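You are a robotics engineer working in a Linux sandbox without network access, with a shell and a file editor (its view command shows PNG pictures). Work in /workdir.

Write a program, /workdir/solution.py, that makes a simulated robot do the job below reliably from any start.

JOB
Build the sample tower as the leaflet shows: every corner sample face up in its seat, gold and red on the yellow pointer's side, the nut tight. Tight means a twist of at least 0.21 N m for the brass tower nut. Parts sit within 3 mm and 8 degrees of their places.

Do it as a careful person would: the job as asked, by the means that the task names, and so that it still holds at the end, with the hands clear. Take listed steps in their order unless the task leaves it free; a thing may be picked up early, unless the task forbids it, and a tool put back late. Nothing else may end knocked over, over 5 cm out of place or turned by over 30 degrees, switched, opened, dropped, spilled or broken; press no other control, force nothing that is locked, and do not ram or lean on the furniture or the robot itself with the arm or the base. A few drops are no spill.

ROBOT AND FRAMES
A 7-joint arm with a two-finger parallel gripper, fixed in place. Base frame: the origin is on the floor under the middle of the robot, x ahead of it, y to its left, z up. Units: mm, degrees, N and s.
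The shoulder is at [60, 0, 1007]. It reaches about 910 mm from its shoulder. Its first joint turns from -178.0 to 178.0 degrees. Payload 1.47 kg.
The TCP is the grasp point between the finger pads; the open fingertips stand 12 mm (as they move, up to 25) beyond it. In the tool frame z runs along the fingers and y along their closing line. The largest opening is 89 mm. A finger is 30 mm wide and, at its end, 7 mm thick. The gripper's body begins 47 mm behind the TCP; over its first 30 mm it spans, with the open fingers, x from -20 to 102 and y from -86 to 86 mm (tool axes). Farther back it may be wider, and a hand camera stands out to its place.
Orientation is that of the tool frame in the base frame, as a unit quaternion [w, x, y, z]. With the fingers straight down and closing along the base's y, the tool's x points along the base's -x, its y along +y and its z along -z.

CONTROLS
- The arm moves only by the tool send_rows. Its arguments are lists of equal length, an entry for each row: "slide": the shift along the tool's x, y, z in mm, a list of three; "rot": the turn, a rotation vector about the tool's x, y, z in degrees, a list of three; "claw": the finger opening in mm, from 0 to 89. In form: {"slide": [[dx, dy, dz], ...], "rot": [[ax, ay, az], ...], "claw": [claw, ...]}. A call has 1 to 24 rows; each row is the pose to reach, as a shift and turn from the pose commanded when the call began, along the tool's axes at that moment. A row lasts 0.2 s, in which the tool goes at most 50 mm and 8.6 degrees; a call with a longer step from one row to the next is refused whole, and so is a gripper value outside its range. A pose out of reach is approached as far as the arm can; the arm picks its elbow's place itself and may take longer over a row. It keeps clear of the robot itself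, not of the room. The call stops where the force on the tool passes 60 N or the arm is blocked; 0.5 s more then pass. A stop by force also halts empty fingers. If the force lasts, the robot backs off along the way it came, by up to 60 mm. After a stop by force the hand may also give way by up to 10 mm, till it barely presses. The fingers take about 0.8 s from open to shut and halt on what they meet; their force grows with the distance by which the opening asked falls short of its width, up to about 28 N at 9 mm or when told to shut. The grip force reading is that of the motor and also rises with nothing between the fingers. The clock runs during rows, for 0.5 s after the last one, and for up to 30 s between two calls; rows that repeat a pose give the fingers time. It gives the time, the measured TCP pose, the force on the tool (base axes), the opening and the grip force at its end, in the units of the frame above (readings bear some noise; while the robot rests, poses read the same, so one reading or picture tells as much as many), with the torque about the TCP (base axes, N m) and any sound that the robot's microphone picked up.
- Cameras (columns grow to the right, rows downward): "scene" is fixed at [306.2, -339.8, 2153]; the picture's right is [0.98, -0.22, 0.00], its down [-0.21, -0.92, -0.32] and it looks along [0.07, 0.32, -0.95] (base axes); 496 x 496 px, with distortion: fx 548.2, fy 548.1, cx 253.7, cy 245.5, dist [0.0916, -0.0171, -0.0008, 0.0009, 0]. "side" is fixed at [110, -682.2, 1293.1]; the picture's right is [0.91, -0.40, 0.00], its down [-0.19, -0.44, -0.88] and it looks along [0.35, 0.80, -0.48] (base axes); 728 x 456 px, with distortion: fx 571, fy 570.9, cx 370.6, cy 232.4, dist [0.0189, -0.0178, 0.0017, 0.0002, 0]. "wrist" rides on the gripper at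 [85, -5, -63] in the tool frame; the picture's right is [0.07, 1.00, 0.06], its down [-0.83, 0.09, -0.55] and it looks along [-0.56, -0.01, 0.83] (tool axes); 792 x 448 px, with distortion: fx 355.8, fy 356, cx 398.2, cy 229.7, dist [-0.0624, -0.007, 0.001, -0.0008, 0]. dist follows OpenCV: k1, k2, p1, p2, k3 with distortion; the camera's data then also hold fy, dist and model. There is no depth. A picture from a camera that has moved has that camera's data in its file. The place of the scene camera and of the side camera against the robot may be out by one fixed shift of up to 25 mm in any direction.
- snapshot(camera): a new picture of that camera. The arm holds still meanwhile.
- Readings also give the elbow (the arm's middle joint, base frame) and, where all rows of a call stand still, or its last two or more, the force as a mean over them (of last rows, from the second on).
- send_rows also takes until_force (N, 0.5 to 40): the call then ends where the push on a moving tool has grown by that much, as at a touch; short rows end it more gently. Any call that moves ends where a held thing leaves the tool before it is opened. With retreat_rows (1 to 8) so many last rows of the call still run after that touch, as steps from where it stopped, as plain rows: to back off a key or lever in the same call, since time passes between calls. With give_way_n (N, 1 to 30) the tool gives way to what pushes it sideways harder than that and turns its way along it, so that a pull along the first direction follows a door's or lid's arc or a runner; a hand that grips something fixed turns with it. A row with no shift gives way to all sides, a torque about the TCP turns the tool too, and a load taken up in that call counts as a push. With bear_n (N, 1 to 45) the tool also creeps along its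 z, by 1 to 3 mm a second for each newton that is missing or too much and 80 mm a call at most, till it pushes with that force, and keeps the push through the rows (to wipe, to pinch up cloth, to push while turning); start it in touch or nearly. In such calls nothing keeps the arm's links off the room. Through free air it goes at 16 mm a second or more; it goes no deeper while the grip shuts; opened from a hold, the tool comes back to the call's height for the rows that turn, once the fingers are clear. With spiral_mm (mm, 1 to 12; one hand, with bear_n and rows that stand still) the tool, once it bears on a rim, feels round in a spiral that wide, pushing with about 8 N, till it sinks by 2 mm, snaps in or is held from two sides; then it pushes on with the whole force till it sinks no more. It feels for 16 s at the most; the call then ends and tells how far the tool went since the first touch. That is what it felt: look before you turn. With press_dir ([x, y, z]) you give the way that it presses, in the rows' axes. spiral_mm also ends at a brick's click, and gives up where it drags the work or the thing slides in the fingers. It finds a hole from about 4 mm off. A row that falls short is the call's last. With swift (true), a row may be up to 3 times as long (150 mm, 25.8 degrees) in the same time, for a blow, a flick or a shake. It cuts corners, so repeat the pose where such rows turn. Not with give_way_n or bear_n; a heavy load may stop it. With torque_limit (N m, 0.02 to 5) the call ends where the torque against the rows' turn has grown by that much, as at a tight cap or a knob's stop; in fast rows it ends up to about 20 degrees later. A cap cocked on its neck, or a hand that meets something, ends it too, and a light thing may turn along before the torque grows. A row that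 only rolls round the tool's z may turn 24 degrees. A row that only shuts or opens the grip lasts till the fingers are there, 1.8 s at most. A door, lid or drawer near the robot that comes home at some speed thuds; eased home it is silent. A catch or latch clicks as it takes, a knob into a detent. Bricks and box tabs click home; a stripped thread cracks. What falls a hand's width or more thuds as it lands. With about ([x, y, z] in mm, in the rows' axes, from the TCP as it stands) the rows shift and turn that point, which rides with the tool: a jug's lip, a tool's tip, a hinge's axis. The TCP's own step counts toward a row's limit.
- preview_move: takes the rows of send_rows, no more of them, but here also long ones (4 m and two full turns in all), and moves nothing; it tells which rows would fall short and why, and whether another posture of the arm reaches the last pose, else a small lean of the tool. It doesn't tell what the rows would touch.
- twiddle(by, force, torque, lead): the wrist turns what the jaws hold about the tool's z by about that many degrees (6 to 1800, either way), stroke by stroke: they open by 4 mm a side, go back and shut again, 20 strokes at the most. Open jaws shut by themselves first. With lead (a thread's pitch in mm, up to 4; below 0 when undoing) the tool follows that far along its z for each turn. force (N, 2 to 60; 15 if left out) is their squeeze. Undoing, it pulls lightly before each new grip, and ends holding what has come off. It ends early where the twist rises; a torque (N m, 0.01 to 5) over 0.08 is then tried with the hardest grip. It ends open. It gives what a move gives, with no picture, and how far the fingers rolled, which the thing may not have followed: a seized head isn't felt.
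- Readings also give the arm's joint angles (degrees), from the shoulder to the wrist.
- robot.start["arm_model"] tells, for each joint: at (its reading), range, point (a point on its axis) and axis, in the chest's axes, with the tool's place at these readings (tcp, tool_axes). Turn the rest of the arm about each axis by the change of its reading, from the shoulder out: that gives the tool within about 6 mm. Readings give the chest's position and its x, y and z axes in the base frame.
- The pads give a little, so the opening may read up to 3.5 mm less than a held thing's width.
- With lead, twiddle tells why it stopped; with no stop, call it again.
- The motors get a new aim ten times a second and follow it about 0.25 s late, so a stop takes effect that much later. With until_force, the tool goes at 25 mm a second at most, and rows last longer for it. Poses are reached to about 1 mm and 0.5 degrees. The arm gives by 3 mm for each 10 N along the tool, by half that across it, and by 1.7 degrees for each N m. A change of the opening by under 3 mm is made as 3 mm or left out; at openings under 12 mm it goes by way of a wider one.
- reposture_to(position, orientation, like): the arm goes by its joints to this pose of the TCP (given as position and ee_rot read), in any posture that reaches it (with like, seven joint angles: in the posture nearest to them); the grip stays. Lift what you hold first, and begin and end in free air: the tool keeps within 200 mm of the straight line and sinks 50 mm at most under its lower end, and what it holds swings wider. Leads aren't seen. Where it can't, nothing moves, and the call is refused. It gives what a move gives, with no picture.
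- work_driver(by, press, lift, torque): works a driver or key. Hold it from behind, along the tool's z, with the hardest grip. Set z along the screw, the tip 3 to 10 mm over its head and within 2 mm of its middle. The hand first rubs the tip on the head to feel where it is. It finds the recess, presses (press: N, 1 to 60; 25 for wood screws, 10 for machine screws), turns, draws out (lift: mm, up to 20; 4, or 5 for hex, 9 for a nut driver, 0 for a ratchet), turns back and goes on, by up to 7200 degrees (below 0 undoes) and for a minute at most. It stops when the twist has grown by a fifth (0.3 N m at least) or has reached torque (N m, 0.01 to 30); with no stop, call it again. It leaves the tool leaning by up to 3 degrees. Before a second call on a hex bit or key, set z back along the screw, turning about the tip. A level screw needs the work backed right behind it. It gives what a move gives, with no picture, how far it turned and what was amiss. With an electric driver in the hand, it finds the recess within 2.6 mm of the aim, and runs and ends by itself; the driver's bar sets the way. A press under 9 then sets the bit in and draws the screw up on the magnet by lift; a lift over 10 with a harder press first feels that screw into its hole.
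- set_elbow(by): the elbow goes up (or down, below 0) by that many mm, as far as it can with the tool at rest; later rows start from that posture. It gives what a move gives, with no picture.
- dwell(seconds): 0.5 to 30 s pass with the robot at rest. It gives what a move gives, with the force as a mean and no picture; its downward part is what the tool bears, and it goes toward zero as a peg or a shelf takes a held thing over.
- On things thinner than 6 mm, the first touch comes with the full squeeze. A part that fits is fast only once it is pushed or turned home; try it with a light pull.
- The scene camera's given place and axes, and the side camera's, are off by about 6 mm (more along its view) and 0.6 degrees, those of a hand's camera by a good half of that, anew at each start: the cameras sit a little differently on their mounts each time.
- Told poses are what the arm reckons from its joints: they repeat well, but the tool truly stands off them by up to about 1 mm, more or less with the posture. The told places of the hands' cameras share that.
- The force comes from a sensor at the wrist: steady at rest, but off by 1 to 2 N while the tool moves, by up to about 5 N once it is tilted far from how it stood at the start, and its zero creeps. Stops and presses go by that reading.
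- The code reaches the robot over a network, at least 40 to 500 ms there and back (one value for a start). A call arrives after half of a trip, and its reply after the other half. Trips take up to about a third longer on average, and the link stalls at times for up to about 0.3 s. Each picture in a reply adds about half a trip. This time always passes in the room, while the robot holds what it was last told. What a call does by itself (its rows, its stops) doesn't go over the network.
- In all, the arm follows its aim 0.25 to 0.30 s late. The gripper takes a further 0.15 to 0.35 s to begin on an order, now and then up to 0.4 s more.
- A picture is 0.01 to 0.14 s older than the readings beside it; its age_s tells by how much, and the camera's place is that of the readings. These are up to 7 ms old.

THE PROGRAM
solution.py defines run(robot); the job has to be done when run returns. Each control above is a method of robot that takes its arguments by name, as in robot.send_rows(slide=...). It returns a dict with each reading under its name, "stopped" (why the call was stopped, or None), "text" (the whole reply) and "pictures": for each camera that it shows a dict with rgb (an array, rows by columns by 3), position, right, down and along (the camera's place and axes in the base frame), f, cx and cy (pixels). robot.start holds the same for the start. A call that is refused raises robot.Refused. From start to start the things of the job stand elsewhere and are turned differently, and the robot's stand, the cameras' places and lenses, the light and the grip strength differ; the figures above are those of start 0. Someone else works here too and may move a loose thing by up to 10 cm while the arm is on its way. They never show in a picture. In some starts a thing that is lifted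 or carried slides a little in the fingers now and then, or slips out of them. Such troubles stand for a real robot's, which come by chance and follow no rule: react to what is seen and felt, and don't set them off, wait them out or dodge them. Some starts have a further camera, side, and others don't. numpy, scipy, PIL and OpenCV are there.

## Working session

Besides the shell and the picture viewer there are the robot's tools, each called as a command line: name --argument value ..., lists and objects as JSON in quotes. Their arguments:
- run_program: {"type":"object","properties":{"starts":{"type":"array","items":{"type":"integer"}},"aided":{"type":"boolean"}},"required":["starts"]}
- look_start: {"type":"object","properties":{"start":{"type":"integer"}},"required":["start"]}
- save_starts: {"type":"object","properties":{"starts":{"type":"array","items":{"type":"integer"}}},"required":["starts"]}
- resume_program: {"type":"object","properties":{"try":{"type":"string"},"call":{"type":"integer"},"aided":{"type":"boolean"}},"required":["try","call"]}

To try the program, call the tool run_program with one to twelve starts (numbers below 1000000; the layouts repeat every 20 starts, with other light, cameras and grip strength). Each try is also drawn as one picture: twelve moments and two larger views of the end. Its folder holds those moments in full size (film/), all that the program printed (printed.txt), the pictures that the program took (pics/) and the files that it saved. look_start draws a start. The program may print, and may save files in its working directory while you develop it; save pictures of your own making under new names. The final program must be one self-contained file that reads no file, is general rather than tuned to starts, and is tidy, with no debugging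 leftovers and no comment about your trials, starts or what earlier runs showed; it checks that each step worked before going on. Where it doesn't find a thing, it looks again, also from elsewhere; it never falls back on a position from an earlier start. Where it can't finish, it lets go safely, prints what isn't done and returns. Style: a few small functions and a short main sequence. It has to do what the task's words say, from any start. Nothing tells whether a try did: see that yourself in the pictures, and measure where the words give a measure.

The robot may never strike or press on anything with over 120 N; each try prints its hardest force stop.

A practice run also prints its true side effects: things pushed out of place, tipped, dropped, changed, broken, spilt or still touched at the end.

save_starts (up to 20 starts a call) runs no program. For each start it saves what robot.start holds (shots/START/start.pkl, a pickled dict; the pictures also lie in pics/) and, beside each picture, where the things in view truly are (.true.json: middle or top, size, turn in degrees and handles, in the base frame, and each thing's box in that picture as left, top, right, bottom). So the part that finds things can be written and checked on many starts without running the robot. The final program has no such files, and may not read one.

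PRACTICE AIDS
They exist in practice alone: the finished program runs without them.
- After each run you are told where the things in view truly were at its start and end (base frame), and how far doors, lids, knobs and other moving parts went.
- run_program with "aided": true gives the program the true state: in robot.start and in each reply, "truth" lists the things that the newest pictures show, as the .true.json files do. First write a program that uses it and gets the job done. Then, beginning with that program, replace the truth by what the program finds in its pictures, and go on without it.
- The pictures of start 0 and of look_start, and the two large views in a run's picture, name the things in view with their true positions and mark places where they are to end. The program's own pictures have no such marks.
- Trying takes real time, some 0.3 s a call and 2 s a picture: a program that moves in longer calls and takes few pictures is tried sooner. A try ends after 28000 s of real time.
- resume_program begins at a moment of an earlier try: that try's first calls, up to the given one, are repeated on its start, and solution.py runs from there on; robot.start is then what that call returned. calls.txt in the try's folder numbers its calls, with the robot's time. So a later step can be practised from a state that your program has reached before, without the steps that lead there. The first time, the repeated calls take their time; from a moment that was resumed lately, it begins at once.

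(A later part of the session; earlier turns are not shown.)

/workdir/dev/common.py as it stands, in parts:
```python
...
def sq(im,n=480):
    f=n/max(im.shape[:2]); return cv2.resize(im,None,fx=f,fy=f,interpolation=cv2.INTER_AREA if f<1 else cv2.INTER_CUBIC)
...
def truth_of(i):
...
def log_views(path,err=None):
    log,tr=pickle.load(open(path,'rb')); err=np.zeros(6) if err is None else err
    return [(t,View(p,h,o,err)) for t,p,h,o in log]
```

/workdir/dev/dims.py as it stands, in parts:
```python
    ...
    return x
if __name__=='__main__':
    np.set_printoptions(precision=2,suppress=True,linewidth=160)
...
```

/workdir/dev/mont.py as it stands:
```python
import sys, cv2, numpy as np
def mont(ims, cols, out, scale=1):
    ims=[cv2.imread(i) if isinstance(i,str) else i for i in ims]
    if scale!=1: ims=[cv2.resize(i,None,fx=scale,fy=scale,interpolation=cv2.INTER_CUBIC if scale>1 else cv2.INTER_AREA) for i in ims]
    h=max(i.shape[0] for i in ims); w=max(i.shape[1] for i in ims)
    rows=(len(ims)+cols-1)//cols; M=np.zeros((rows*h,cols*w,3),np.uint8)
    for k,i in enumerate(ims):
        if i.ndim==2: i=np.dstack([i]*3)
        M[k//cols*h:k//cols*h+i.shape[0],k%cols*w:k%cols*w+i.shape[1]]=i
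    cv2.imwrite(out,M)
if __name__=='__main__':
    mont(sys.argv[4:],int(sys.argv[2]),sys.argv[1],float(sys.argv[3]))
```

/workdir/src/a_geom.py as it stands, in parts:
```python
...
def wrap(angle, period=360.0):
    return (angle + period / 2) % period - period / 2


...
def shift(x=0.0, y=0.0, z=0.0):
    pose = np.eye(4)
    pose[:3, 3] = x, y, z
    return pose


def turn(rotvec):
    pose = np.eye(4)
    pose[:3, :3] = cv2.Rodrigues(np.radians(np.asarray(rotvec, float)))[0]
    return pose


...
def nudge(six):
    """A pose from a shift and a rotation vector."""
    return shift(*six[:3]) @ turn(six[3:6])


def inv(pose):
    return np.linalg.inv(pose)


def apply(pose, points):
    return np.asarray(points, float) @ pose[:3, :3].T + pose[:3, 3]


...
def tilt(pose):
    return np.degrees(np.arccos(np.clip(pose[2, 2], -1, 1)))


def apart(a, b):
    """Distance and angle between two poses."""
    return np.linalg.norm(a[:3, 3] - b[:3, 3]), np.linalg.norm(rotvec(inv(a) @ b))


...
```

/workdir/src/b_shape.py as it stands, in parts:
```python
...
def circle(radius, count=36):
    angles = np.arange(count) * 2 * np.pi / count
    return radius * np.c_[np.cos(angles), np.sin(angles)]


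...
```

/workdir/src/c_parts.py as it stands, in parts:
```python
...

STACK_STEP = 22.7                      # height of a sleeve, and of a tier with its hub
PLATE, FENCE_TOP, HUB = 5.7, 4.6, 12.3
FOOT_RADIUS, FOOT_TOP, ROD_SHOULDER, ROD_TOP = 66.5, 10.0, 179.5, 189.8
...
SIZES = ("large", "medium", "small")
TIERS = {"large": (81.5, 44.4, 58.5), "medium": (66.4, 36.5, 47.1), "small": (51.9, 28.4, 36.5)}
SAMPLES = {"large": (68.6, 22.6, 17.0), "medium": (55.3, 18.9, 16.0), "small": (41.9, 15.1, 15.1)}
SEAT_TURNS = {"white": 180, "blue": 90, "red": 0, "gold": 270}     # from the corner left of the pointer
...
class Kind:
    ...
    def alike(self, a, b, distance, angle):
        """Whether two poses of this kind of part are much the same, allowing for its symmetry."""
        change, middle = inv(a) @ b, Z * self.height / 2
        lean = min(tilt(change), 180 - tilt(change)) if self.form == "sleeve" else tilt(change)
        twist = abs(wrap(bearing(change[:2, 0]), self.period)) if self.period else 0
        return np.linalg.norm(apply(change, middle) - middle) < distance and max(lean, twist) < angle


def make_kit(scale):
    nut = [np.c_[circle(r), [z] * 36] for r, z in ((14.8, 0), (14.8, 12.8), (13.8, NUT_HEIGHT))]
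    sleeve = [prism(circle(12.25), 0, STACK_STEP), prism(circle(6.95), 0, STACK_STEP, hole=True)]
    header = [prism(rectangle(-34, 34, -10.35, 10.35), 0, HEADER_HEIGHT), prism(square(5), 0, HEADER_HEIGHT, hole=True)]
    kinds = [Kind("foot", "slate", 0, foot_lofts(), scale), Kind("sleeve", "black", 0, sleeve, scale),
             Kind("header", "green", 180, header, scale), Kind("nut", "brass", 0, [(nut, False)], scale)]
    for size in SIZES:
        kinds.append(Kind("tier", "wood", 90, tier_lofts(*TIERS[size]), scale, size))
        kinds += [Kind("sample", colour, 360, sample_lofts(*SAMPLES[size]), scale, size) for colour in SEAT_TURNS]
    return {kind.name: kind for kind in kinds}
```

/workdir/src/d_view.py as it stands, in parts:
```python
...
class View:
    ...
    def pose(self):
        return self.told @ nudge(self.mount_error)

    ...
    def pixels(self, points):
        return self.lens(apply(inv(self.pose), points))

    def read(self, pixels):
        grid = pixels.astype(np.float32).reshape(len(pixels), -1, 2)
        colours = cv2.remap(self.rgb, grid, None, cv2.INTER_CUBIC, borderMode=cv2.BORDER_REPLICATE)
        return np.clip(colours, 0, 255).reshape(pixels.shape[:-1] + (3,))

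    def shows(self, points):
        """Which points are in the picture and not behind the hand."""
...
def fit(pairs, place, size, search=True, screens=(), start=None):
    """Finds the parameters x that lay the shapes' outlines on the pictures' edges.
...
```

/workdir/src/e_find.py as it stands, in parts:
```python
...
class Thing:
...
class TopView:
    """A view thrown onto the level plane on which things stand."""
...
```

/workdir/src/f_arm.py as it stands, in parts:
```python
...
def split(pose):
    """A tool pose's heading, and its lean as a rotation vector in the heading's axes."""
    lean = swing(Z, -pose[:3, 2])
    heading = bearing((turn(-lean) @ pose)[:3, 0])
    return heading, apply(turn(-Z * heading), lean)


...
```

```bash
cd /workdir; python3 - <<'E'
import re
s=open('src/c_parts.py').read()
s=s.replace('STACK_STEP = 22.7 ','STACK_STEP = 22.8 ').replace('"medium": (66.4, 36.5, 47.1)','"medium": (66.2, 36.4, 46.95)').replace('(81.5, 44.4, 58.5)','(81.4, 44.4, 58.45)').replace('"medium": (55.3,','"medium": (55.2,').replace('circle(12.25)','circle(12.3)')
open('src/c_parts.py','w').write(s)
E
cat > /tmp/hue.py <<'E'
exec(open('dev/common.py').read())
ims=[]
for i in (9,44,102,103,114,121):
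    V=[v for t,v in log_views(f'runs/009_start{i}/log.pkl') if t=='survey']
    t=TopView(V[5],750); hsv=cv2.cvtColor(t.rgb,cv2.COLOR_RGB2HSV); h,s,v=cv2.split(hsv)
    g=t.valid&(abs(h-135)<50)&(s>.17)
    print(i,np.percentile(h[g],[2,10,50,90,98]),np.percentile(s[g],[2,10,50,90,98]))
    ims.append(sq((t.rgb[::-1,:,::-1]*(0.3+0.7*t.valid[::-1,:,None])).astype(np.uint8),400))
mont(ims,3,'v/a.png')
for i in list(range(0,25))+list(range(100,140)):
    im=cv2.imread(glob.glob(f'shots/{i}/pics/*scene.png')[0]).astype(np.float32); h,s,v=cv2.split(cv2.cvtColor(im,cv2.COLOR_BGR2HSV)); g=(abs(h-140)<50)&(s>.17)
    print(i,int(np.median(h[g])),np.median(s[g]).round(2),end='; ')
E
python3 /tmp/hue.py
```

```text
9 [ 85.53  87.54  93.95  99.13 105.13] [0.17 0.17 0.18 0.19 0.22]
44 [ 96.28 108.56 122.52 134.89 139.71] [0.17 0.17 0.18 0.2  0.21]
102 [128.43 131.42 147.8  152.18 156.2 ] [0.17 0.17 0.22 0.26 0.35]
103 [ 88.27  95.03 101.84 104.17 105.33] [0.21 0.22 0.23 0.24 0.28]
114 [142.46 148.89 158.   162.71 165.79] [0.17 0.18 0.2  0.25 0.29]
121 [ 86.19  90.78 103.3  108.35 117.5 ] [0.17 0.17 0.18 0.2  0.3 ]
0 132 0.26; 1 140 0.24; 2 103 0.31; 3 135 0.26; 4 135 0.18; 5 90 0.29; 6 129 0.25; 7 145 0.23; 8 113 0.27; 9 108 0.21; 10 124 0.26; 11 117 0.24; 12 136 0.28; 13 120 0.26; 14 145 0.28; 15 123 0.2; 16 131 0.2; 17 102 0.2; 18 132 0.18; 19 95 0.19; 20 156 0.23; 21 117 0.21; 22 130 0.31; 23 117 0.2; 24 113 0.18; 100 133 0.25; 101 148 0.29; 102 114 0.23; 103 120 0.2; 104 109 0.28; 105 150 0.25; 106 139 0.19; 107 98 0.18; 108 133 0.26; 109 109 0.18; 110 151 0.28; 111 95 0.27; 112 133 0.21; 113 123 0.19; 114 113 0.19; 115 94 0.29; 116 110 0.3; 117 129 0.31; 118 166 0.22; 119 122 0.22; 120 101 0.26; 121 150 0.21; 122 103 0.32; 123 134 0.23; 124 134 0.22; 125 110 0.22; 126 140 0.26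; 127 155 0.27; 128 167 0.25; 129 97 0.18; 130 120 0.26; 131 124 0.26; 132 146 0.28; 133 143 0.3; 134 155 0.24; 135 126 0.22; 136 146 0.3; 137 133 0.19; 138 99 0.33; 139 147 0.25; 
```

View /workdir/v/a.png

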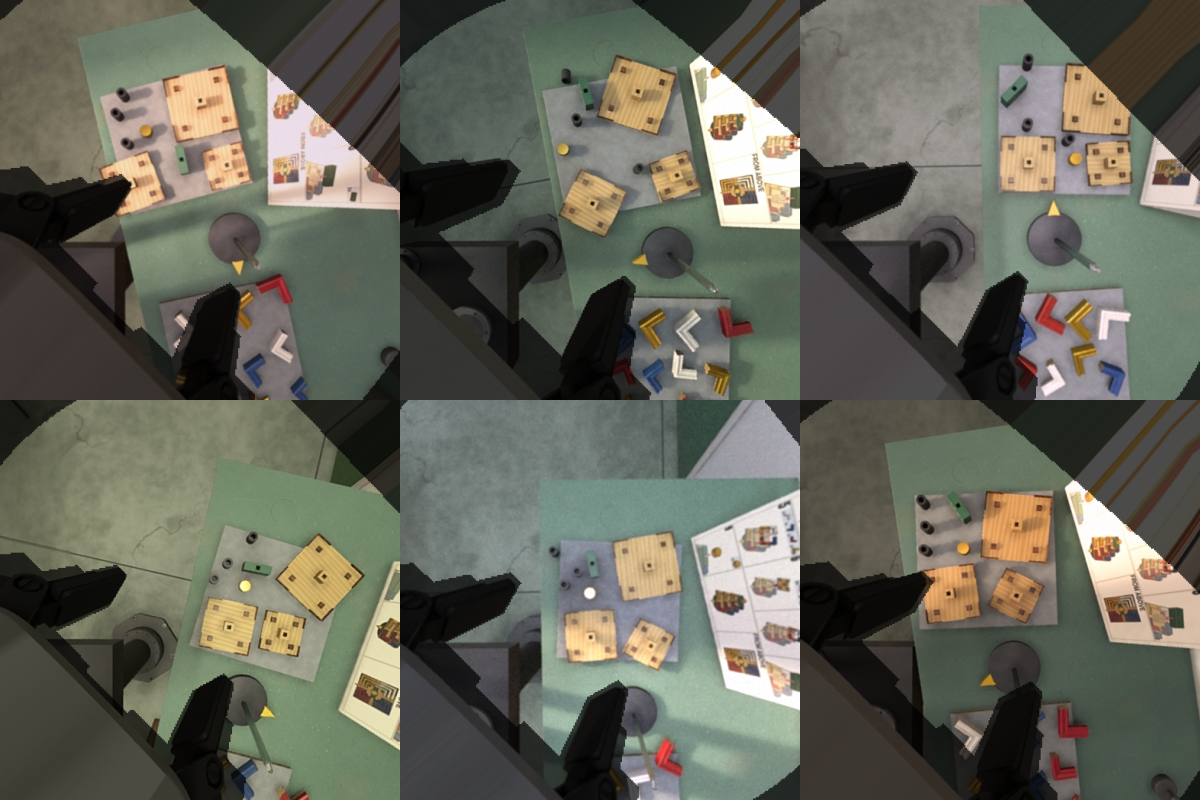

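```bash
cd /workdir; cat > /tmp/wb.py <<'E'
exec(open('dev/common.py').read())
ims=[]; kit=make_kit(1.0)
for i in (9,44,102,103,114,121):
    V=[v for t,v in log_views(f'runs/009_start{i}/log.pkl') if t=='survey']
    tr,s=truth_of(i); T=[Thing(kit[n],P) for n,P,_ in tr if 'tier' in n]; lv=T[0].pose[2,3]
    pts=np.vstack([apply(t.pose,t.kind.blob.points*(1+12/t.kind.radius,1+12/t.kind.radius,0)*s) for t in T])
    c=np.vstack([v.read(v.pixels(pts))[v.shows(pts)] for v in V]); m=np.median(c/c.mean(1,keepdims=True),0)
    out=[]
    for k in (1,5):
        t=TopView(V[k],lv); rgb=np.clip(t.rgb/m.astype(np.float32),0,255); h,s_,v=cv2.split(cv2.cvtColor(rgb,cv2.COLOR_RGB2HSV))
        gr=np.log(rgb[...,1]+1)-np.log(np.maximum(rgb[...,0],rgb[...,2])+1); g=t.valid&(gr>.08)
        out.append((np.percentile(h[g],[2,50,98]),np.percentile(gr[g],[5,50,95])))
        ims.append(sq((rgb[::-1,:,::-1]*(0.3+0.7*t.valid[::-1,:,None])).astype(np.uint8),330))
        ims.append(sq((np.clip(gr*900,0,255)*t.valid)[::-1].astype(np.uint8),330))
    print(i,m,out)
mont(ims,4,'v/a.png',0.85)
E
python3 /tmp/wb.py
```

```text
9 [1.11 0.97 0.91] [(array([ 98.38, 142.45, 159.24]), array([0.08, 0.09, 0.14])), (array([ 99.13, 147.08, 159.17]), array([0.08, 0.1 , 0.13]))]
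44 [1.01 1.02 0.96] [(array([110.03, 129.87, 149.48]), array([0.09, 0.13, 0.16])), (array([107.17, 136.51, 152.11]), array([0.09, 0.12, 0.15]))]
102 [1.01 0.98 0.99] [(array([115.91, 132.67, 138.37]), array([0.11, 0.14, 0.16])), (array([114.95, 132.97, 138.93]), array([0.11, 0.14, 0.16]))]
103 [1.04 1.04 0.91] [(array([106.43, 134.89, 139.36]), array([0.1 , 0.13, 0.14])), (array([ 99.71, 135.3 , 139.71]), array([0.1 , 0.12, 0.14]))]
114 [0.95 0.98 1.04] [(array([ 87.71, 101.32, 137.99]), array([0.09, 0.11, 0.14])), (array([ 89.65, 123.7 , 143.31]), array([0.08, 0.12, 0.18]))]
121 [1.1  0.99 0.91] [(array([ 90.75, 153.99, 160.68]), array([0.08, 0.09, 0.18])), (array([105.57, 150.78, 157.1 ]), array([0.08, 0.1 , 0.15]))]
```

View /workdir/v/a.png

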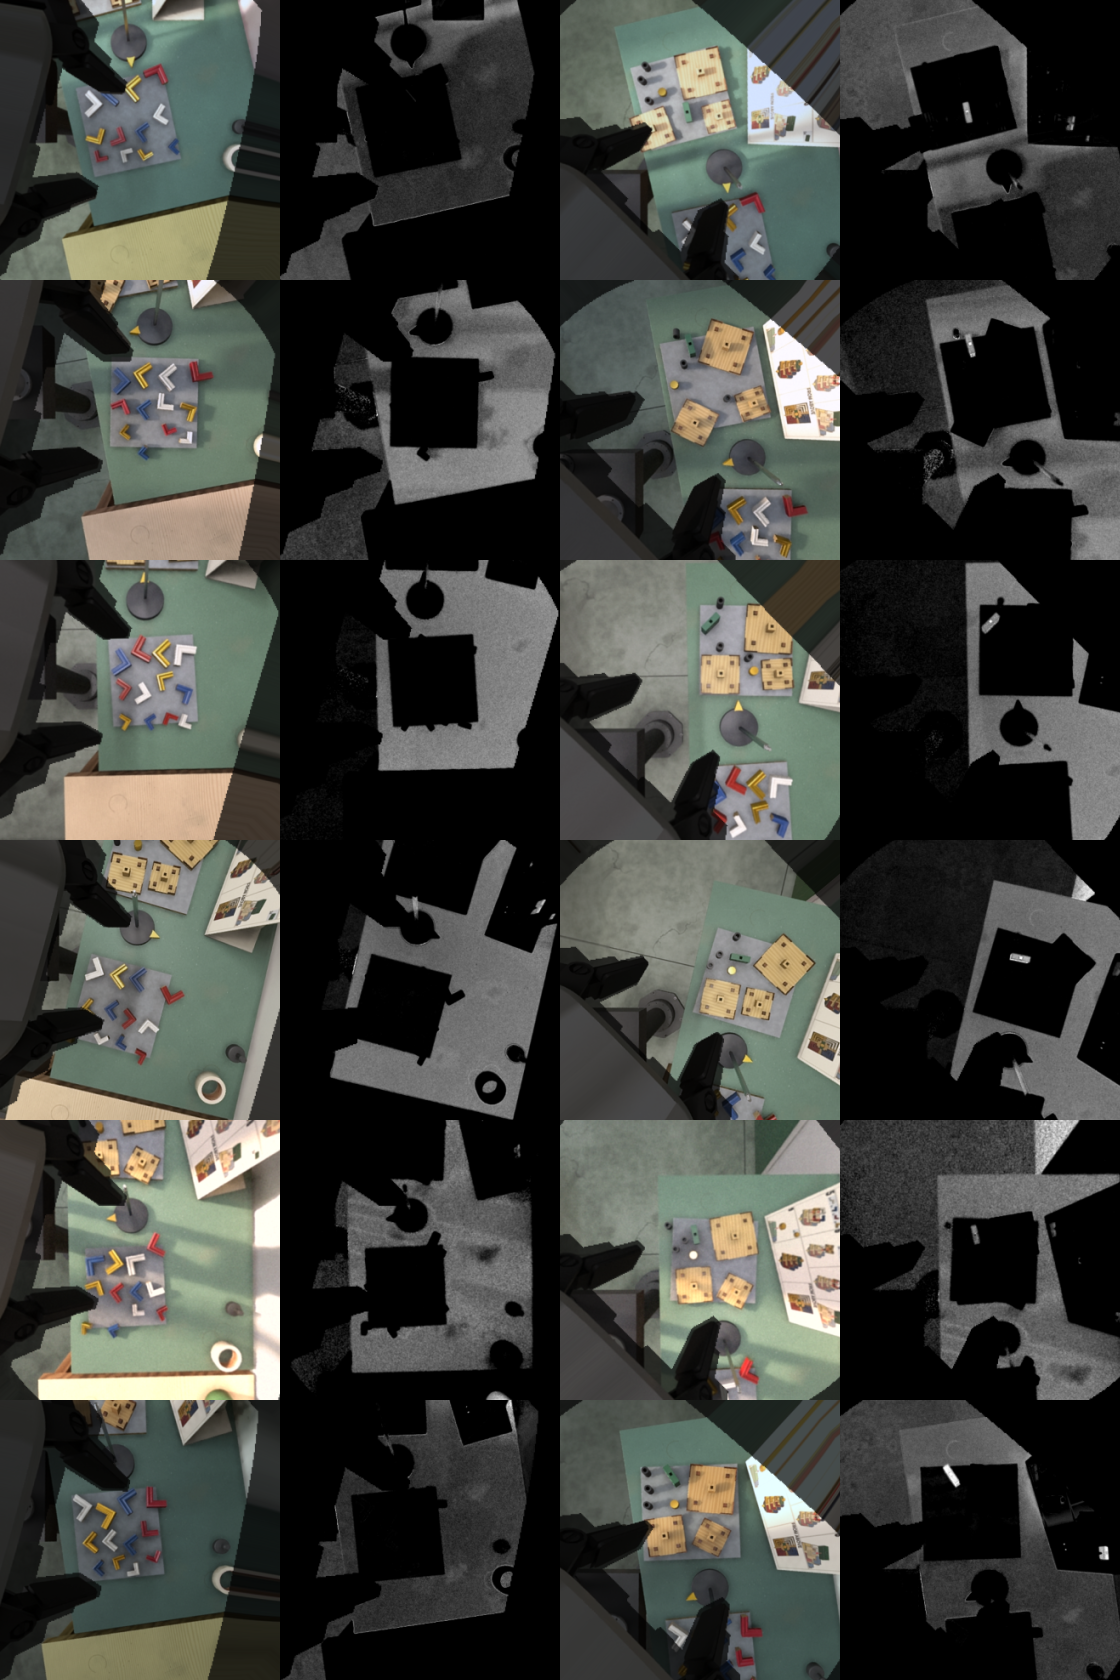

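```bash
cd /workdir; cat > src/e_find.py <<'E'
# ---------------------------------------------------------------- finding things

class Thing:
    def __init__(self, kind, pose, score=0.0):
        self.kind, self.pose, self.score = kind, pose, score

    @property
    def middle(self):
        return apply(self.pose, Z * self.kind.height / 2)

    @property
    def points(self):
        return apply(self.pose, self.kind.shape.points)

    @property
    def footprint(self):
        return cv2.convexHull(apply(self.pose, self.kind.blob.corners)[:, :2].astype(np.float32))


def ramp(value, zero, one):
    return np.clip((value - zero) / (one - zero), 0, 1)


def disc(radius):
    return cv2.getStructuringElement(cv2.MORPH_ELLIPSE, (2 * int(radius) + 1,) * 2)


def colour_masks(rgb, valid):
    """How much each cell of a top view looks like the table and like each of the kit's colours."""
    hue, sat, val = cv2.split(cv2.cvtColor(rgb, cv2.COLOR_RGB2HSV))

    def tinted(middle, width, least):
        return ramp(np.abs(wrap(hue - middle)), width + 8, width) * ramp(sat, least - 0.06, least + 0.06)

    def against(ground):
        ground = (ground & valid).astype(np.float32)
        return val * (cv2.blur(ground, (61, 61)) + 1e-3) / (cv2.blur(ground * val, (61, 61)) + 0.12)

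    green = ramp(np.log(rgb + 5) @ np.float32([-0.65, 1, -0.35]), 0.09, 0.14) * tinted(140, 50, 0.08)
    warm = tinted(42, 21, 0.28)
    light = val / np.maximum(cv2.medianBlur(np.where(valid, val, np.median(val[valid])).clip(0, 255).astype(np.uint8), 61), 10)
    off_table = cv2.morphologyEx(1 - green * valid, cv2.MORPH_CLOSE, np.ones((23, 23)))
    masks = {"table": green, "red": tinted(0, 14, 0.36), "blue": tinted(218, 18, 0.32), "yellow": tinted(48, 15, 0.35),
             "wood": cv2.morphologyEx(warm, cv2.MORPH_CLOSE, np.ones((3, 3))),
             "white": ramp(light, 1.15, 1.4) * ramp(sat, 0.36, 0.24) * (1 - green),
             "black": ramp(np.maximum(light, against((green < 0.5) & (sat < 0.25))), 0.85, 0.65) * ramp(sat * val, 28, 18),
             "green": green * np.maximum(off_table, ramp(against(green > 0.5), 0.95, 0.8)),
             "paper": (1 - green) * ramp(val / np.median(val[valid]), 1.15, 1.3)}
    masks["gold"] = np.maximum(warm, masks["white"] * cv2.dilate(tinted(42, 15, 0.55), np.ones((5, 5))))
    masks["brass"] = np.maximum(warm, masks["white"])
    return {name: (mask * valid).astype(np.float32) for name, mask in masks.items()}


def level_grid(corner, count, cell, level):
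    xs, ys = np.meshgrid(corner[0] + cell * np.arange(count), corner[1] + cell * np.arange(count))
    return np.stack([xs, ys, np.full(xs.shape, float(level))], -1)


class TopView:
    """A view thrown onto the level plane on which things stand."""
    CELL = 2.0

    def __init__(self, view, level, white=(1, 1, 1)):
        self.view, self.level, self.eye = view, level, view.pose[:3, 3]
        span = max(250, 1.1 * (self.eye[2] - level))
        self.corner = self.eye[:2] - span
        grid = level_grid(self.corner, 2 * int(span / self.CELL), self.CELL, level)
        self.valid = view.shows(grid[::2, ::2]).repeat(2, 0).repeat(2, 1)
        self.rgb = view.read(view.pixels(grid)) / np.float32(white)
        self.masks = colour_masks(self.rgb, self.valid)

    def cells(self, points):
        rays = points - self.eye
        reach = (self.level - self.eye[2]) / np.minimum(rays[..., 2:], -5)
        return (self.eye[:2] + rays[..., :2] * reach - self.corner) / self.CELL

    def places(self, cells):
        return np.concatenate([self.corner + cells * self.CELL, np.full(cells.shape[:-1] + (1,), self.level)], -1)

    def sample(self, image, points):
        return ndimage.map_coordinates(image, np.moveaxis(self.cells(points), -1, 0)[::-1], order=0)

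    def stamp(self, shape, pose, origin=(0, 0), size=None):
        """A shape's silhouette in the window of cells that begins at origin."""
        image = np.zeros(size or self.valid.shape, np.float32)
        corners = np.round((self.cells(apply(pose, shape.corners)) - origin) * 16).astype(np.int32)
        for face in np.split(corners, np.cumsum([len(face) for face in shape.faces])[:-1]):
            cv2.fillPoly(image, [face], 1.0, shift=4)
        return image

    def uncovered(self, things):
        """The cells in view that these things do not take up."""
        taken = sum((self.stamp(thing.kind.shape, thing.pose) for thing in things), np.zeros(self.valid.shape))
        return (self.valid & (cv2.dilate(taken, disc(1)) == 0)).astype(np.float32)

    def overlap(self, thing, free):
        """How well a thing's silhouette and its colour cover each other, and how much of it is in view."""
        body = self.stamp(thing.kind.blob, thing.pose)
        rim, mask = cv2.dilate(body, np.ones((7, 7))) - body, self.masks[thing.kind.colour] * free
        seen = np.vdot(body, free)
        return np.vdot(body, mask) / (seen + np.vdot(rim, mask) + 1), seen / (body.sum() + 1)

    def best_match(self, kind, rest, mask, free, centre, reach):
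        """The best place and turn for a kind of thing, resting so, within reach of a cell."""
        attitude, period = rest
        half = int((kind.radius + 1.5 * kind.blob.corners[:, 2].max()) / self.CELL) + 4
        window = np.float32([[1, 0, half + reach - centre[0]], [0, 1, half + reach - centre[1]]])
        mask, free = (cv2.warpAffine(image, window, (2 * (half + reach) + 1,) * 2) for image in (mask, free))
        best = Thing(kind, np.eye(4))
        for angle in np.arange(0, max(period, 1), 6 if kind.form == "tier" else 12):
            pose = shift(*self.places(centre)) @ turn(Z * angle) @ attitude
            body = self.stamp(kind.blob, pose, centre - half, (2 * half + 1,) * 2)
            rim = cv2.dilate(body, np.ones((7, 7))) - body
            inside, around, seen = (cv2.matchTemplate(*pair, cv2.TM_CCORR) for pair in ((mask, body), (mask, rim), (free, body)))
            _, score, _, at = cv2.minMaxLoc(inside / (around + 0.7 * seen + 0.3 * body.sum()))
            if score > best.score:
                best = Thing(kind, shift(*((np.array(at) - reach) * self.CELL)) @ pose, score)
        return best

    def proposals(self, family, free, others):
        """Rough guesses at things of one colour, from the patches that the other views bear out."""
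        colour, radii = family[0].colour, [kind.radius / self.CELL for kind in family]
        least, mask, found = 0.5 * min(radii) ** 2, self.masks[colour] * free, []
        patches = cv2.morphologyEx((mask > 0.5).astype(np.uint8), cv2.MORPH_OPEN, disc(1 + min(radii) // 20 * 5))
        _, labels, stats, _ = cv2.connectedComponentsWithStats(patches)
        for label, (x, y, w, h, area) in list(enumerate(stats))[1:]:
            if not least < area < 2000 + 6 * max(radii) ** 2:
                continue
            places = self.places(np.argwhere(labels == label)[:, ::-1])
            echo = [(top.sample(top.masks[colour], places).sum(), top.sample(top.valid, places).sum()) for top in others]
            for _ in range(3 * (np.divide(*np.sum(echo, 0)) > 0.3)):
                centre, reach = np.array([x + w // 2, y + h // 2]), max(w, h) // 2
                guesses = [self.best_match(kind, rest, mask, free, centre, reach) for kind in family for rest in kind.rests]
                best = max(guesses, key=lambda guess: guess.score)
                found += [guess for guess in guesses if guess.score > max(0.45, best.score - 0.1)]
                mask *= 1 - cv2.dilate(self.stamp(best.kind.blob, best.pose), disc(1))
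                if best.score < 0.45 or mask[labels == label].sum() < least:
                    break
        return found

    def foot_guess(self, kind):
        """The likeliest round patch that is not table and has a yellow pointer at its rim."""
        inner = FOOT_RADIUS * kind.scale / self.CELL
        ys, xs = np.mgrid[-45:46, -45:46]

        def ring(image, low, high):
            kernel = ((np.hypot(xs, ys) >= low) & (np.hypot(xs, ys) < high)).astype(np.float32)
            return cv2.filter2D(image, -1, kernel / kernel.sum(), borderType=cv2.BORDER_CONSTANT)

        grey = self.valid - np.max([self.masks[colour] for colour in ("table", "red", "blue", "wood")], 0)
        merit = ring(grey, 0, inner - 1) ** 6 * ring(self.masks["table"], inner + 2, inner + 6)
        _, score, _, at = cv2.minMaxLoc(merit * ramp(ring(self.masks["yellow"], inner, inner + 9), 0, 0.02))
        poses = [shift(*self.places(np.array(at)) - FOOT_TOP * Z) @ turn(Z * angle) for angle in range(360)]
        pointer = [self.sample(self.masks["yellow"], apply(pose, [(66, 0, 12), (74, 0, 12)])).sum() for pose in poses]
        return Thing(kind, poses[ndimage.gaussian_filter1d(pointer, 5, mode="wrap").argmax()], score)


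def screens_of(things):
    return [(thing.kind.shape, thing.pose) for thing in things]


def refit(thing, views, spread, frame=None, search=True, screens=(), shape=None):
    """A thing fitted anew; spread is how far it may be off, in mm and degrees along the frame's axes."""
    frame = shift(*thing.middle) if frame is None else frame
    cameras = [inv(view.pose) @ frame for view in views]
    local = inv(frame) @ thing.pose

    def place(x):
        pose = nudge(x * spread) @ local
        return [camera @ pose for camera in cameras]

    x, support = fit([(view, shape or thing.kind.shape) for view in views], place, 6, search, screens_of(screens))
    return Thing(thing.kind, frame @ nudge(x * spread) @ local, support)


def coincide(a, b, share=0.5):
    """Whether two things would take up the same room."""
    if np.linalg.norm((a.middle - b.middle)[:2]) > max(a.kind.radius, b.kind.radius):
        return False
    a, b = a.footprint, b.footprint
    return cv2.intersectConvexConvex(a, b)[0] > share * min(cv2.contourArea(a), cv2.contourArea(b))


def confirm(guess, tops, frees):
    """Fits a guess to the views that show it best, and scores it by edges and colour together."""
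    worth = np.array([top.overlap(guess, free)[1] ** 4 / np.linalg.norm(top.eye - guess.middle) for top, free in zip(tops, frees)])
    best = [k for k in np.argsort(-worth)[:3] if worth[k] >= 0.2 * worth.max()]
    views = [tops[k].view for k in best]
    thing = refit(guess, views, (3, 3, 4, 0, 0, 4))
    if len(views) > 1:
        tipped = refit(guess, views, (3, 3, 4, 9, 9, 5))
        thing = tipped if tipped.score > thing.score + 0.05 and apart(tipped.pose, thing.pose)[1] > 3 else thing
    thing.score = (thing.score + np.mean([tops[k].overlap(thing, frees[k])[0] for k in best])) / 2
    return thing


def pick_out(candidates, wanted, least):
    """The surest candidates that fill the list of wanted kinds, and the kinds left over."""
    things, missing = [], list(wanted)
    for thing in sorted(candidates, key=lambda candidate: -candidate.score):
        if thing.score > least and thing.kind in missing and not any(coincide(thing, other) for other in things):
            things.append(thing)
            missing.remove(thing.kind)
    return things, missing


def find_things(tops, wanted, known=()):
    """Things of the wanted kinds that the top views show beside the known ones."""
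    frees, guesses, candidates = [top.uncovered(known) for top in tops], [], []
    for top, free in zip(tops, frees):
        sure, missing = pick_out(candidates, wanted, 0.8)
        free = free * top.uncovered(sure)
        for colour in sorted({kind.colour for kind in missing}):
            for guess in top.proposals([kind for kind in dict.fromkeys(missing) if kind.colour == colour], free, tops):
                if not any(old.kind is guess.kind and old.score > guess.score - 0.1
                           and guess.kind.alike(guess.pose, old.pose, 7, 15) for old in guesses):
                    guesses.append(guess)
                    candidates.append(confirm(guess, tops, frees))
    DEBUG[:] = candidates
    return pick_out(candidates, wanted, 0.55)[0]


DEBUG = []


def work_level(views, shoulder):
    """The height at which overlapping views of the table agree best."""
    def discord(level):
        grid = level_grid(shoulder[:2] + (150, -250), 80, 9.0, level)
        shown = np.array([view.shows(grid) for view in views])[..., None]
        colours = np.array([view.read(view.pixels(grid)) for view in views])
        tints = colours / (colours.sum(-1, keepdims=True) + 30)
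        mean = (tints * shown).sum(0) / np.maximum(shown.sum(0), 1)
        return (np.abs(tints - mean) * shown).sum() / np.maximum(shown.sum(0) - 1, 0).sum()

    rough = min(shoulder[2] - np.arange(160, 380, 20), key=discord)
    return min(rough + np.arange(-15, 16, 5), key=discord)


def self_calibrate(thing, views):
    """The camera's error on its mount, and a thing's pose and scale, from varied views of that thing."""
    spread = np.r_[3, 3, 5, 0.4, 0.4, 0.4, 5, 5, 8, 0.3, 0.3, 2, 0.04]

    def place(x):
        p = x[:13] * spread
        pose = thing.pose @ nudge(p[6:12]) @ np.diag([1 + p[12]] * 3 + [1])
        return [inv(shift(*0.5 * slack) @ view.told @ nudge(p[:6])) @ pose for view, slack in zip(views, x[13:].reshape(-1, 3))]

    pairs, size = [(view, thing.kind.shape) for view in views], 13 + 3 * len(views)
    x, support = fit(pairs, place, size, False, start=fit(pairs, place, size)[0])
    p = x[:13] * spread
    return p[:6], Thing(thing.kind, thing.pose @ nudge(p[6:12]), support), thing.kind.scale * (1.002 + p[12])


def tall_clutter(tops, things, shoulder):
    """Points on the leaflet and whatever else is pale and tall, carved out of the views."""
    grid = level_grid(shoulder[:2] + (-100, -600), 100, 15.0, tops[0].level)
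    cloud = np.stack([grid + Z * height for height in range(0, 300, 15)])
    votes = np.zeros((2,) + cloud.shape[:-1])
    for top in tops:
        paper = (top.masks["paper"] * top.uncovered(things) > 0.5).astype(np.uint8)
        paper = cv2.morphologyEx(cv2.morphologyEx(paper, cv2.MORPH_OPEN, disc(2)), cv2.MORPH_CLOSE, np.ones((35, 35)))
        seen = top.sample(top.valid, cloud)
        votes += [seen & (top.sample(paper, cloud) == state) for state in (0, 1)]
    solid = np.cumprod((votes[0] == 0) & (votes[1].cumsum(0) > 0), 0) > 0
    ground = cv2.convexHull(np.vstack([thing.footprint[:, 0] for thing in things] + [circle(250) + shoulder[:2]]).astype(np.float32))
    points = cloud[solid & solid[4] & ~ndimage.binary_erosion(solid, border_value=1)]
    return points[[cv2.pointPolygonTest(ground, tuple(point[:2]), False) < 0 for point in points]]


E
cat > dev/t_find.py <<'E'
exec(open('dev/common.py').read())
def report(things,i):
    tr,s=truth_of(i); used=set(); out=[]
    for t in things:
        m=[(j,n,P,tl) for j,(n,P,tl) in enumerate(tr) if n==t.kind.name and np.linalg.norm((apply(P,Z*t.kind.height/2)-t.middle)[:2])<8]
        if m and (m[0][3] or t.kind.alike(m[0][2],t.pose,5,5)):
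            used.add(m[0][0])
            if m[0][3] or tilt(t.pose)>1 or t.score<.72: out.append(f'{t.kind.name} {t.score:.2f} t{tilt(t.pose):.0f}/{m[0][3]}')
        else: out.append(f'?{t.kind.name} {t.score:.2f} z{t.pose[2,3]:.0f} t{tilt(t.pose):.0f}')
    print('  ','; '.join(out).replace(' sample','')); return [n for j,(n,P,tl) in enumerate(tr) if j not in used]
if __name__=='__main__':
  ims=[]
  for i in map(int,sys.argv[1:]):
    T=[time.time()]; err=np.zeros(6); LV=log_views(f'runs/009_start{i}/log.pkl',err); V=[v for t,v in LV if t=='survey']; sh=np.array([60,0,1007.])
    lv=work_level(V,sh)-5; tops=[TopView(v,lv) for v in V[::-1]]; kit=make_kit(1.015)
    tiers=find_things(tops,[kit[s+' tier'] for s in SIZES]); T.append(time.time()); print(i,[round(t.score,2) for t in tiers],len(DEBUG))
    t=[t for t in tiers if t.kind.size=='medium'][0]
    err[:],t,s=self_calibrate(t,[v for g,v in LV if g=='cal']+[v for v in V if v.shows(t.points).mean()>.7][:2]); kit=make_kit(s)
    pts=np.vstack([apply(t.pose,t.kind.blob.points*(1+16/t.kind.radius,1+16/t.kind.radius,0)) for t in tiers])
    c=np.vstack([v.read(v.pixels(pts))[v.shows(pts)] for v in V]); white=np.median(c/c.mean(1,keepdims=True),0)
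    tops=[TopView(v,t.pose[2,3],white) for v in V]; T.append(time.time())
    g=max((top.foot_guess(kit['foot']) for top in tops),key=lambda g:g.score); foot=refit(g,[v for v in V if v.shows(g.points).mean()>.5],(4,4,3,0,0,3)); T.append(time.time())
    known=[foot]+[refit(Thing(kit[t.kind.name],t.pose),V,(3,3,4,1,1,2)) for t in tiers]
    th=find_things(tops,[k for k in kit.values() if k.form=='sample'],known); T.append(time.time()); C=list(DEBUG)
    th+=find_things(tops[::-1],[kit[n] for n in('sleeve','sleeve','sleeve','header','nut')],known+th); T.append(time.time()); C+=DEBUG
    cl=tall_clutter(tops,known+th,sh); T.append(time.time())
    print('  ',np.diff(T),len(C),'foot %.2f'%g.score); print('   missing',report(known+th,i), 'false',[(c.kind.name,round(float(c.score),2)) for c in sorted(C,key=lambda c:-c.score) if not any(c.kind is t.kind and coincide(c,t) for t in th)][:5])
    im=np.zeros((520,400,3),np.uint8); px=lambda p:(int((p[0]+50)/2.8),int((900-p[1])/2.8))
    for p in cl: cv2.circle(im,px(p),3,(int(p[2]-740)*.8+30,)*3,-1)
    for t in known+th:
        for p in t.points: cv2.circle(im,px(p),0,dict(red=(0,0,255),blue=(255,100,0),gold=(0,200,255),green=(0,255,0),brass=(0,255,255),black=(255,0,255)).get(t.kind.colour,(255,255,255)),-1)
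    ims.append(im)
  mont(ims,3,'v/a.png')
E
timeout 550 python3 dev/t_find.py 9 44 102 103 114 121
```

```text
9 [np.float64(0.89), np.float64(0.87), np.float64(0.85)] 7
   [ 3.47  1.24  0.51  5.37 16.46  0.2 ] 195 foot 0.80
   ?small blue 0.85 z754 t0; ?small white 0.81 z756 t0; ?small red 0.80 z754 t0; ?nut 0.86 z754 t0; ?header 0.84 z755 t0
   missing [] false [('small gold sample', 0.77), ('medium red sample', 0.74), ('small white sample', 0.7), ('small blue sample', 0.68), ('sleeve', 0.65)]
44 [np.float64(0.82), np.float64(0.76), np.float64(0.75)] 22
   [ 7.44  1.07  0.47  8.79 24.02  0.19] 244 foot 0.71
   ?small red 0.91 z757 t0; ?small white 0.84 z758 t0; ?small blue 0.77 z752 t0; ?nut 0.88 z758 t0; sleeve 0.81 t90/90; ?header 0.80 z757 t0
   missing [] false [('medium white sample', 0.75), ('small white sample', 0.74), ('medium blue sample', 0.73), ('small blue sample', 0.68), ('medium gold sample', 0.63)]
102 [np.float64(0.82), np.float64(0.79), np.float64(0.76)] 11
   [5.05 1.09 0.49 4.87 3.35 0.19] 61 foot 0.87
   ?small blue 0.86 z756 t0; medium white 0.86 t4/0; ?small red 0.85 z755 t0; medium gold 0.83 t5/0; ?small white 0.83 z754 t13; ?nut 0.88 z757 t0; ?header 0.81 z756 t0
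   missing [] false [('medium blue sample', 0.74), ('medium red sample', 0.72), ('medium blue sample', 0.72), ('medium white sample', 0.7), ('nut', 0.7)]
103 [np.float64(0.9), np.float64(0.89), np.float64(0.85)] 5
   [ 2.79  1.11  0.49 16.95 11.55  0.17] 249 foot 0.54
   large red 0.92 t10/9; ?small red 0.89 z754 t0; ?small white 0.87 z755 t0; small gold 0.80 t0/18; ?small blue 0.78 z754 t0; ?large white 0.77 z753 t6; ?medium white 0.76 z754 t6; ?header 0.90 z752 t0; ?nut 0.86 z752 t0
   missing ['large white sample', 'medium white sample'] false [('medium white sample', 0.74), ('medium white sample', 0.73), ('small white sample', 0.72), ('medium blue sample', 0.7), ('small blue sample', 0.7)]
114 [np.float64(0.88), np.float64(0.88), np.float64(0.87)] 5
   [ 2.44  1.04  0.43 13.39 14.64  0.17] 258 foot 0.59
   ?small red 0.91 z739 t0; ?medium red 0.89 z741 t5; ?small white 0.85 z741 t0; medium blue 0.79 t3/0; ?small blue 0.77 z738 t13; small gold 0.74 t0/22; ?nut 0.90 z741 t0; ?header 0.85 z740 t0; sleeve 0.68 t0/0; ?sleeve 0.65 z755 t90; ?sleeve 0.62 z751 t90
   missing ['sleeve', 'large blue sample', 'sleeve', 'medium red sample'] false [('medium white sample', 0.75), ('small blue sample', 0.73), ('medium gold sample', 0.72), ('medium blue sample', 0.71), ('medium blue sample', 0.71)]
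121 [np.float64(0.8), np.float64(0.79), np.float64(0.79)] 43
   [11.46  1.03  0.43  7.8   2.82  0.18] 93 foot 0.81
   ?small gold 0.82 z748 t5; ?small white 0.82 z750 t0; ?small red 0.79 z747 t0; ?small blue 0.74 z747 t0; ?header 0.89 z747 t4; ?nut 0.89 z747 t0
   missing ['small gold sample'] false [('medium blue sample', 0.75), ('small red sample', 0.73), ('small white sample', 0.73), ('large white sample', 0.67), ('header', 0.62)]
```

View /workdir/v/a.png

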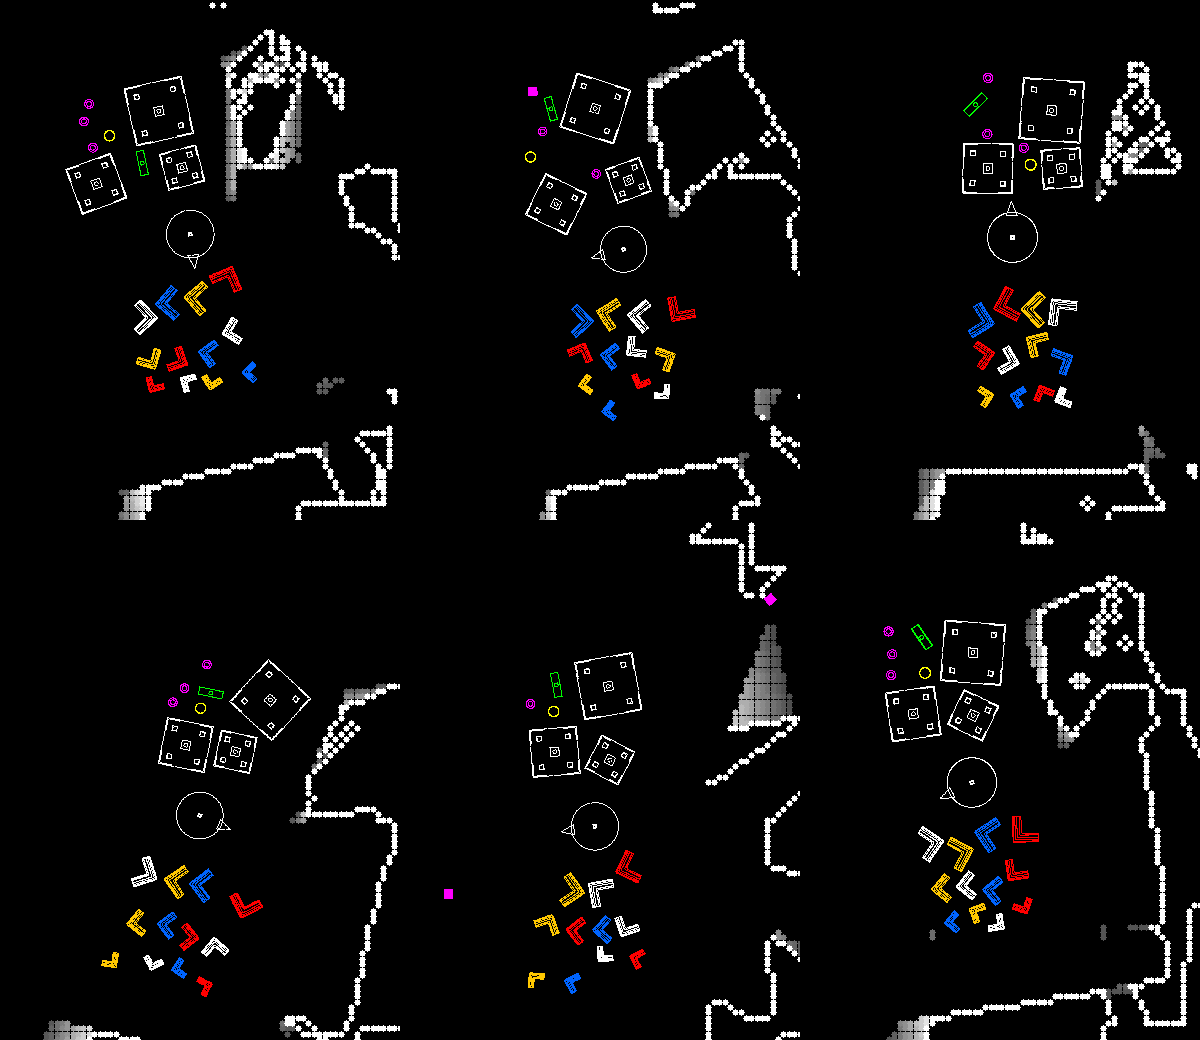

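```bash
cd /workdir; cat > /tmp/d.py <<'E'
exec(open('dev/common.py').read())
V=[v for t,v in log_views(f'runs/009_start114/log.pkl',np.array([-2.24,.86,-.33,.3,.37,0])) if t=='survey']
ims=[]
for k,c,col in ((0,(340,0),'blue'),(1,(340,0),'blue'),(2,(340,0),'blue'),(3,(340,0),'blue'),(5,(320,580),'black'),(6,(320,580),'black'),(7,(320,580),'black'),(4,(320,580),'black')):
    t=TopView(V[k],741,(.95,.98,1.04)); x,y=t.cells(np.array([*c,741.])).astype(int); s=np.s_[max(y-60,0):y+60,max(x-60,0):x+60]
    ims+=[sq((t.rgb.clip(0,255)*(0.3+0.7*t.valid[...,None]))[s][::-1,:,::-1].astype(np.uint8),240),sq((t.masks[col][s][::-1]*255).astype(np.uint8),240)]
mont(ims,4,'v/a.png')
E
python3 /tmp/d.py
```

```text
(no output)
```

View /workdir/v/a.png

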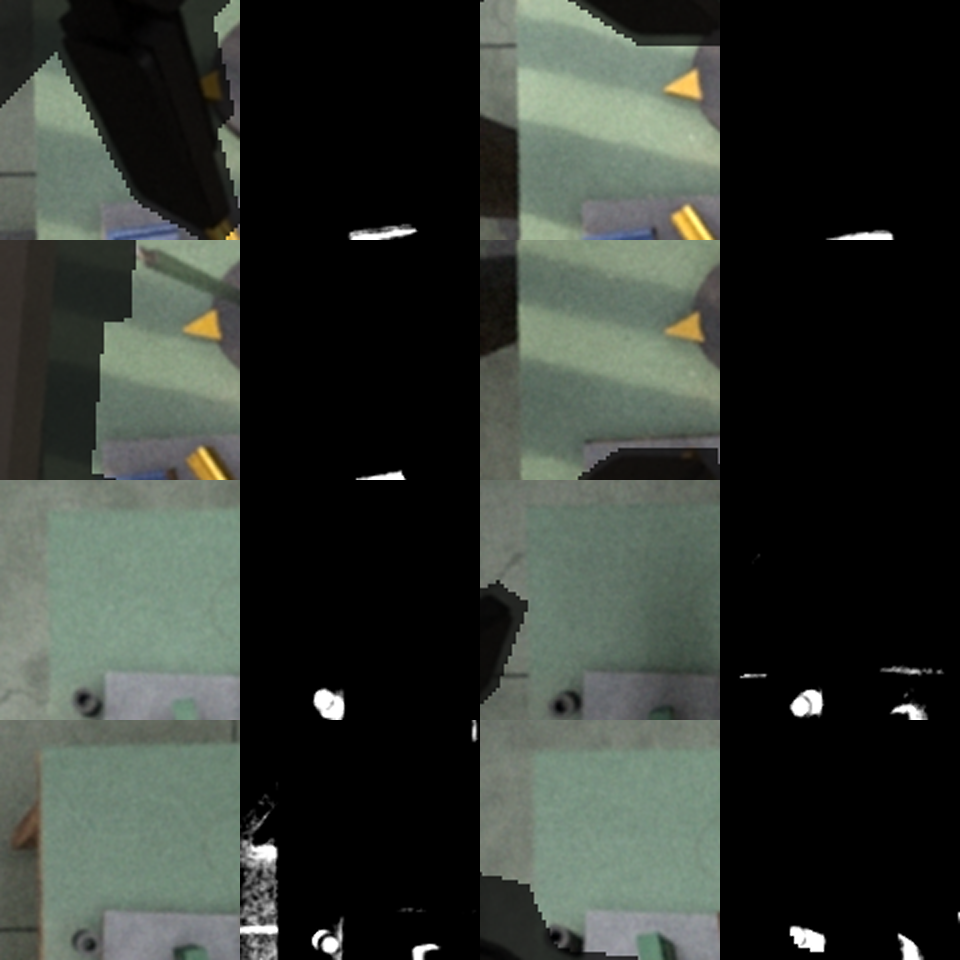

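```bash
cd /workdir; cat >> dev/common.py <<'E'
def crops(tops,thing,n=4,size=150,r=35):
    ims=[]
    for t in sorted(tops,key=lambda t:-t.overlap(thing,t.valid.astype(np.float32))[1]**4/np.linalg.norm(t.eye-thing.middle))[:n]:
        x,y=t.cells(thing.middle).astype(int); s=np.s_[max(y-r,0):y+r,max(x-r,0):x+r]
        if t.valid[s].size==0: continue
        b=t.stamp(thing.kind.blob,thing.pose); m=t.masks[thing.kind.colour]
        ims+=[sq((t.rgb.clip(0,255)*(0.3+0.7*t.valid[...,None]))[s][::-1,:,::-1].astype(np.uint8),size),sq((np.dstack([m,m,b])[s][::-1]*255).astype(np.uint8),size)]
    return ims+[np.zeros((size,size,3),np.uint8)]*(2*n-len(ims))
E
cat > /tmp/d.py <<'E'
exec(open('dev/common.py').read())
V=[v for t,v in log_views(f'runs/009_start114/log.pkl',np.array([-2.24,.86,-.33,.3,.37,0])) if t=='survey']
tops=[TopView(v,741,(.95,.98,1.04)) for v in V]; kit=make_kit(1); ims=[]
for n,P,tl in truth_of(114)[0]:
    if n in('sleeve','large blue sample','small gold sample','large white sample'):
        t=Thing(kit[n],P); ims+=crops(tops,t); fr=[x.uncovered([]) for x in tops]; print(n,confirm(t,tops,fr).score,[round(float(x.overlap(t,f)[0]),2) for x,f in zip(tops,fr)])
mont(ims,8,'v/a.png')
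E
python3 /tmp/d.py
```

```text
sleeve 0.672268971868956 [0.0, 0.0, 0.0, 0.86, 0.83, 0.79, 0.7, 0.49]
large blue sample 0.7074655054605312 [0.54, 0.71, 0.72, 0.0, 0.0, 0.0, 0.0, 0.0]
large white sample 0.9048507252063794 [0.85, 0.9, 0.82, 0.77, 0.0, 0.41, 0.0, 0.0]
sleeve 0.5973056745831041 [0.0, 0.0, 0.0, 0.79, 0.0, 0.5, 0.61, 0.67]
sleeve 0.6897412110742605 [0.0, 0.0, 0.0, 0.77, 0.0, 0.57, 0.63, 0.6]
small gold sample 0.7754884712705146 [0.76, 0.7, 0.0, 0.0, 0.0, 0.0, 0.0, 0.0]
```

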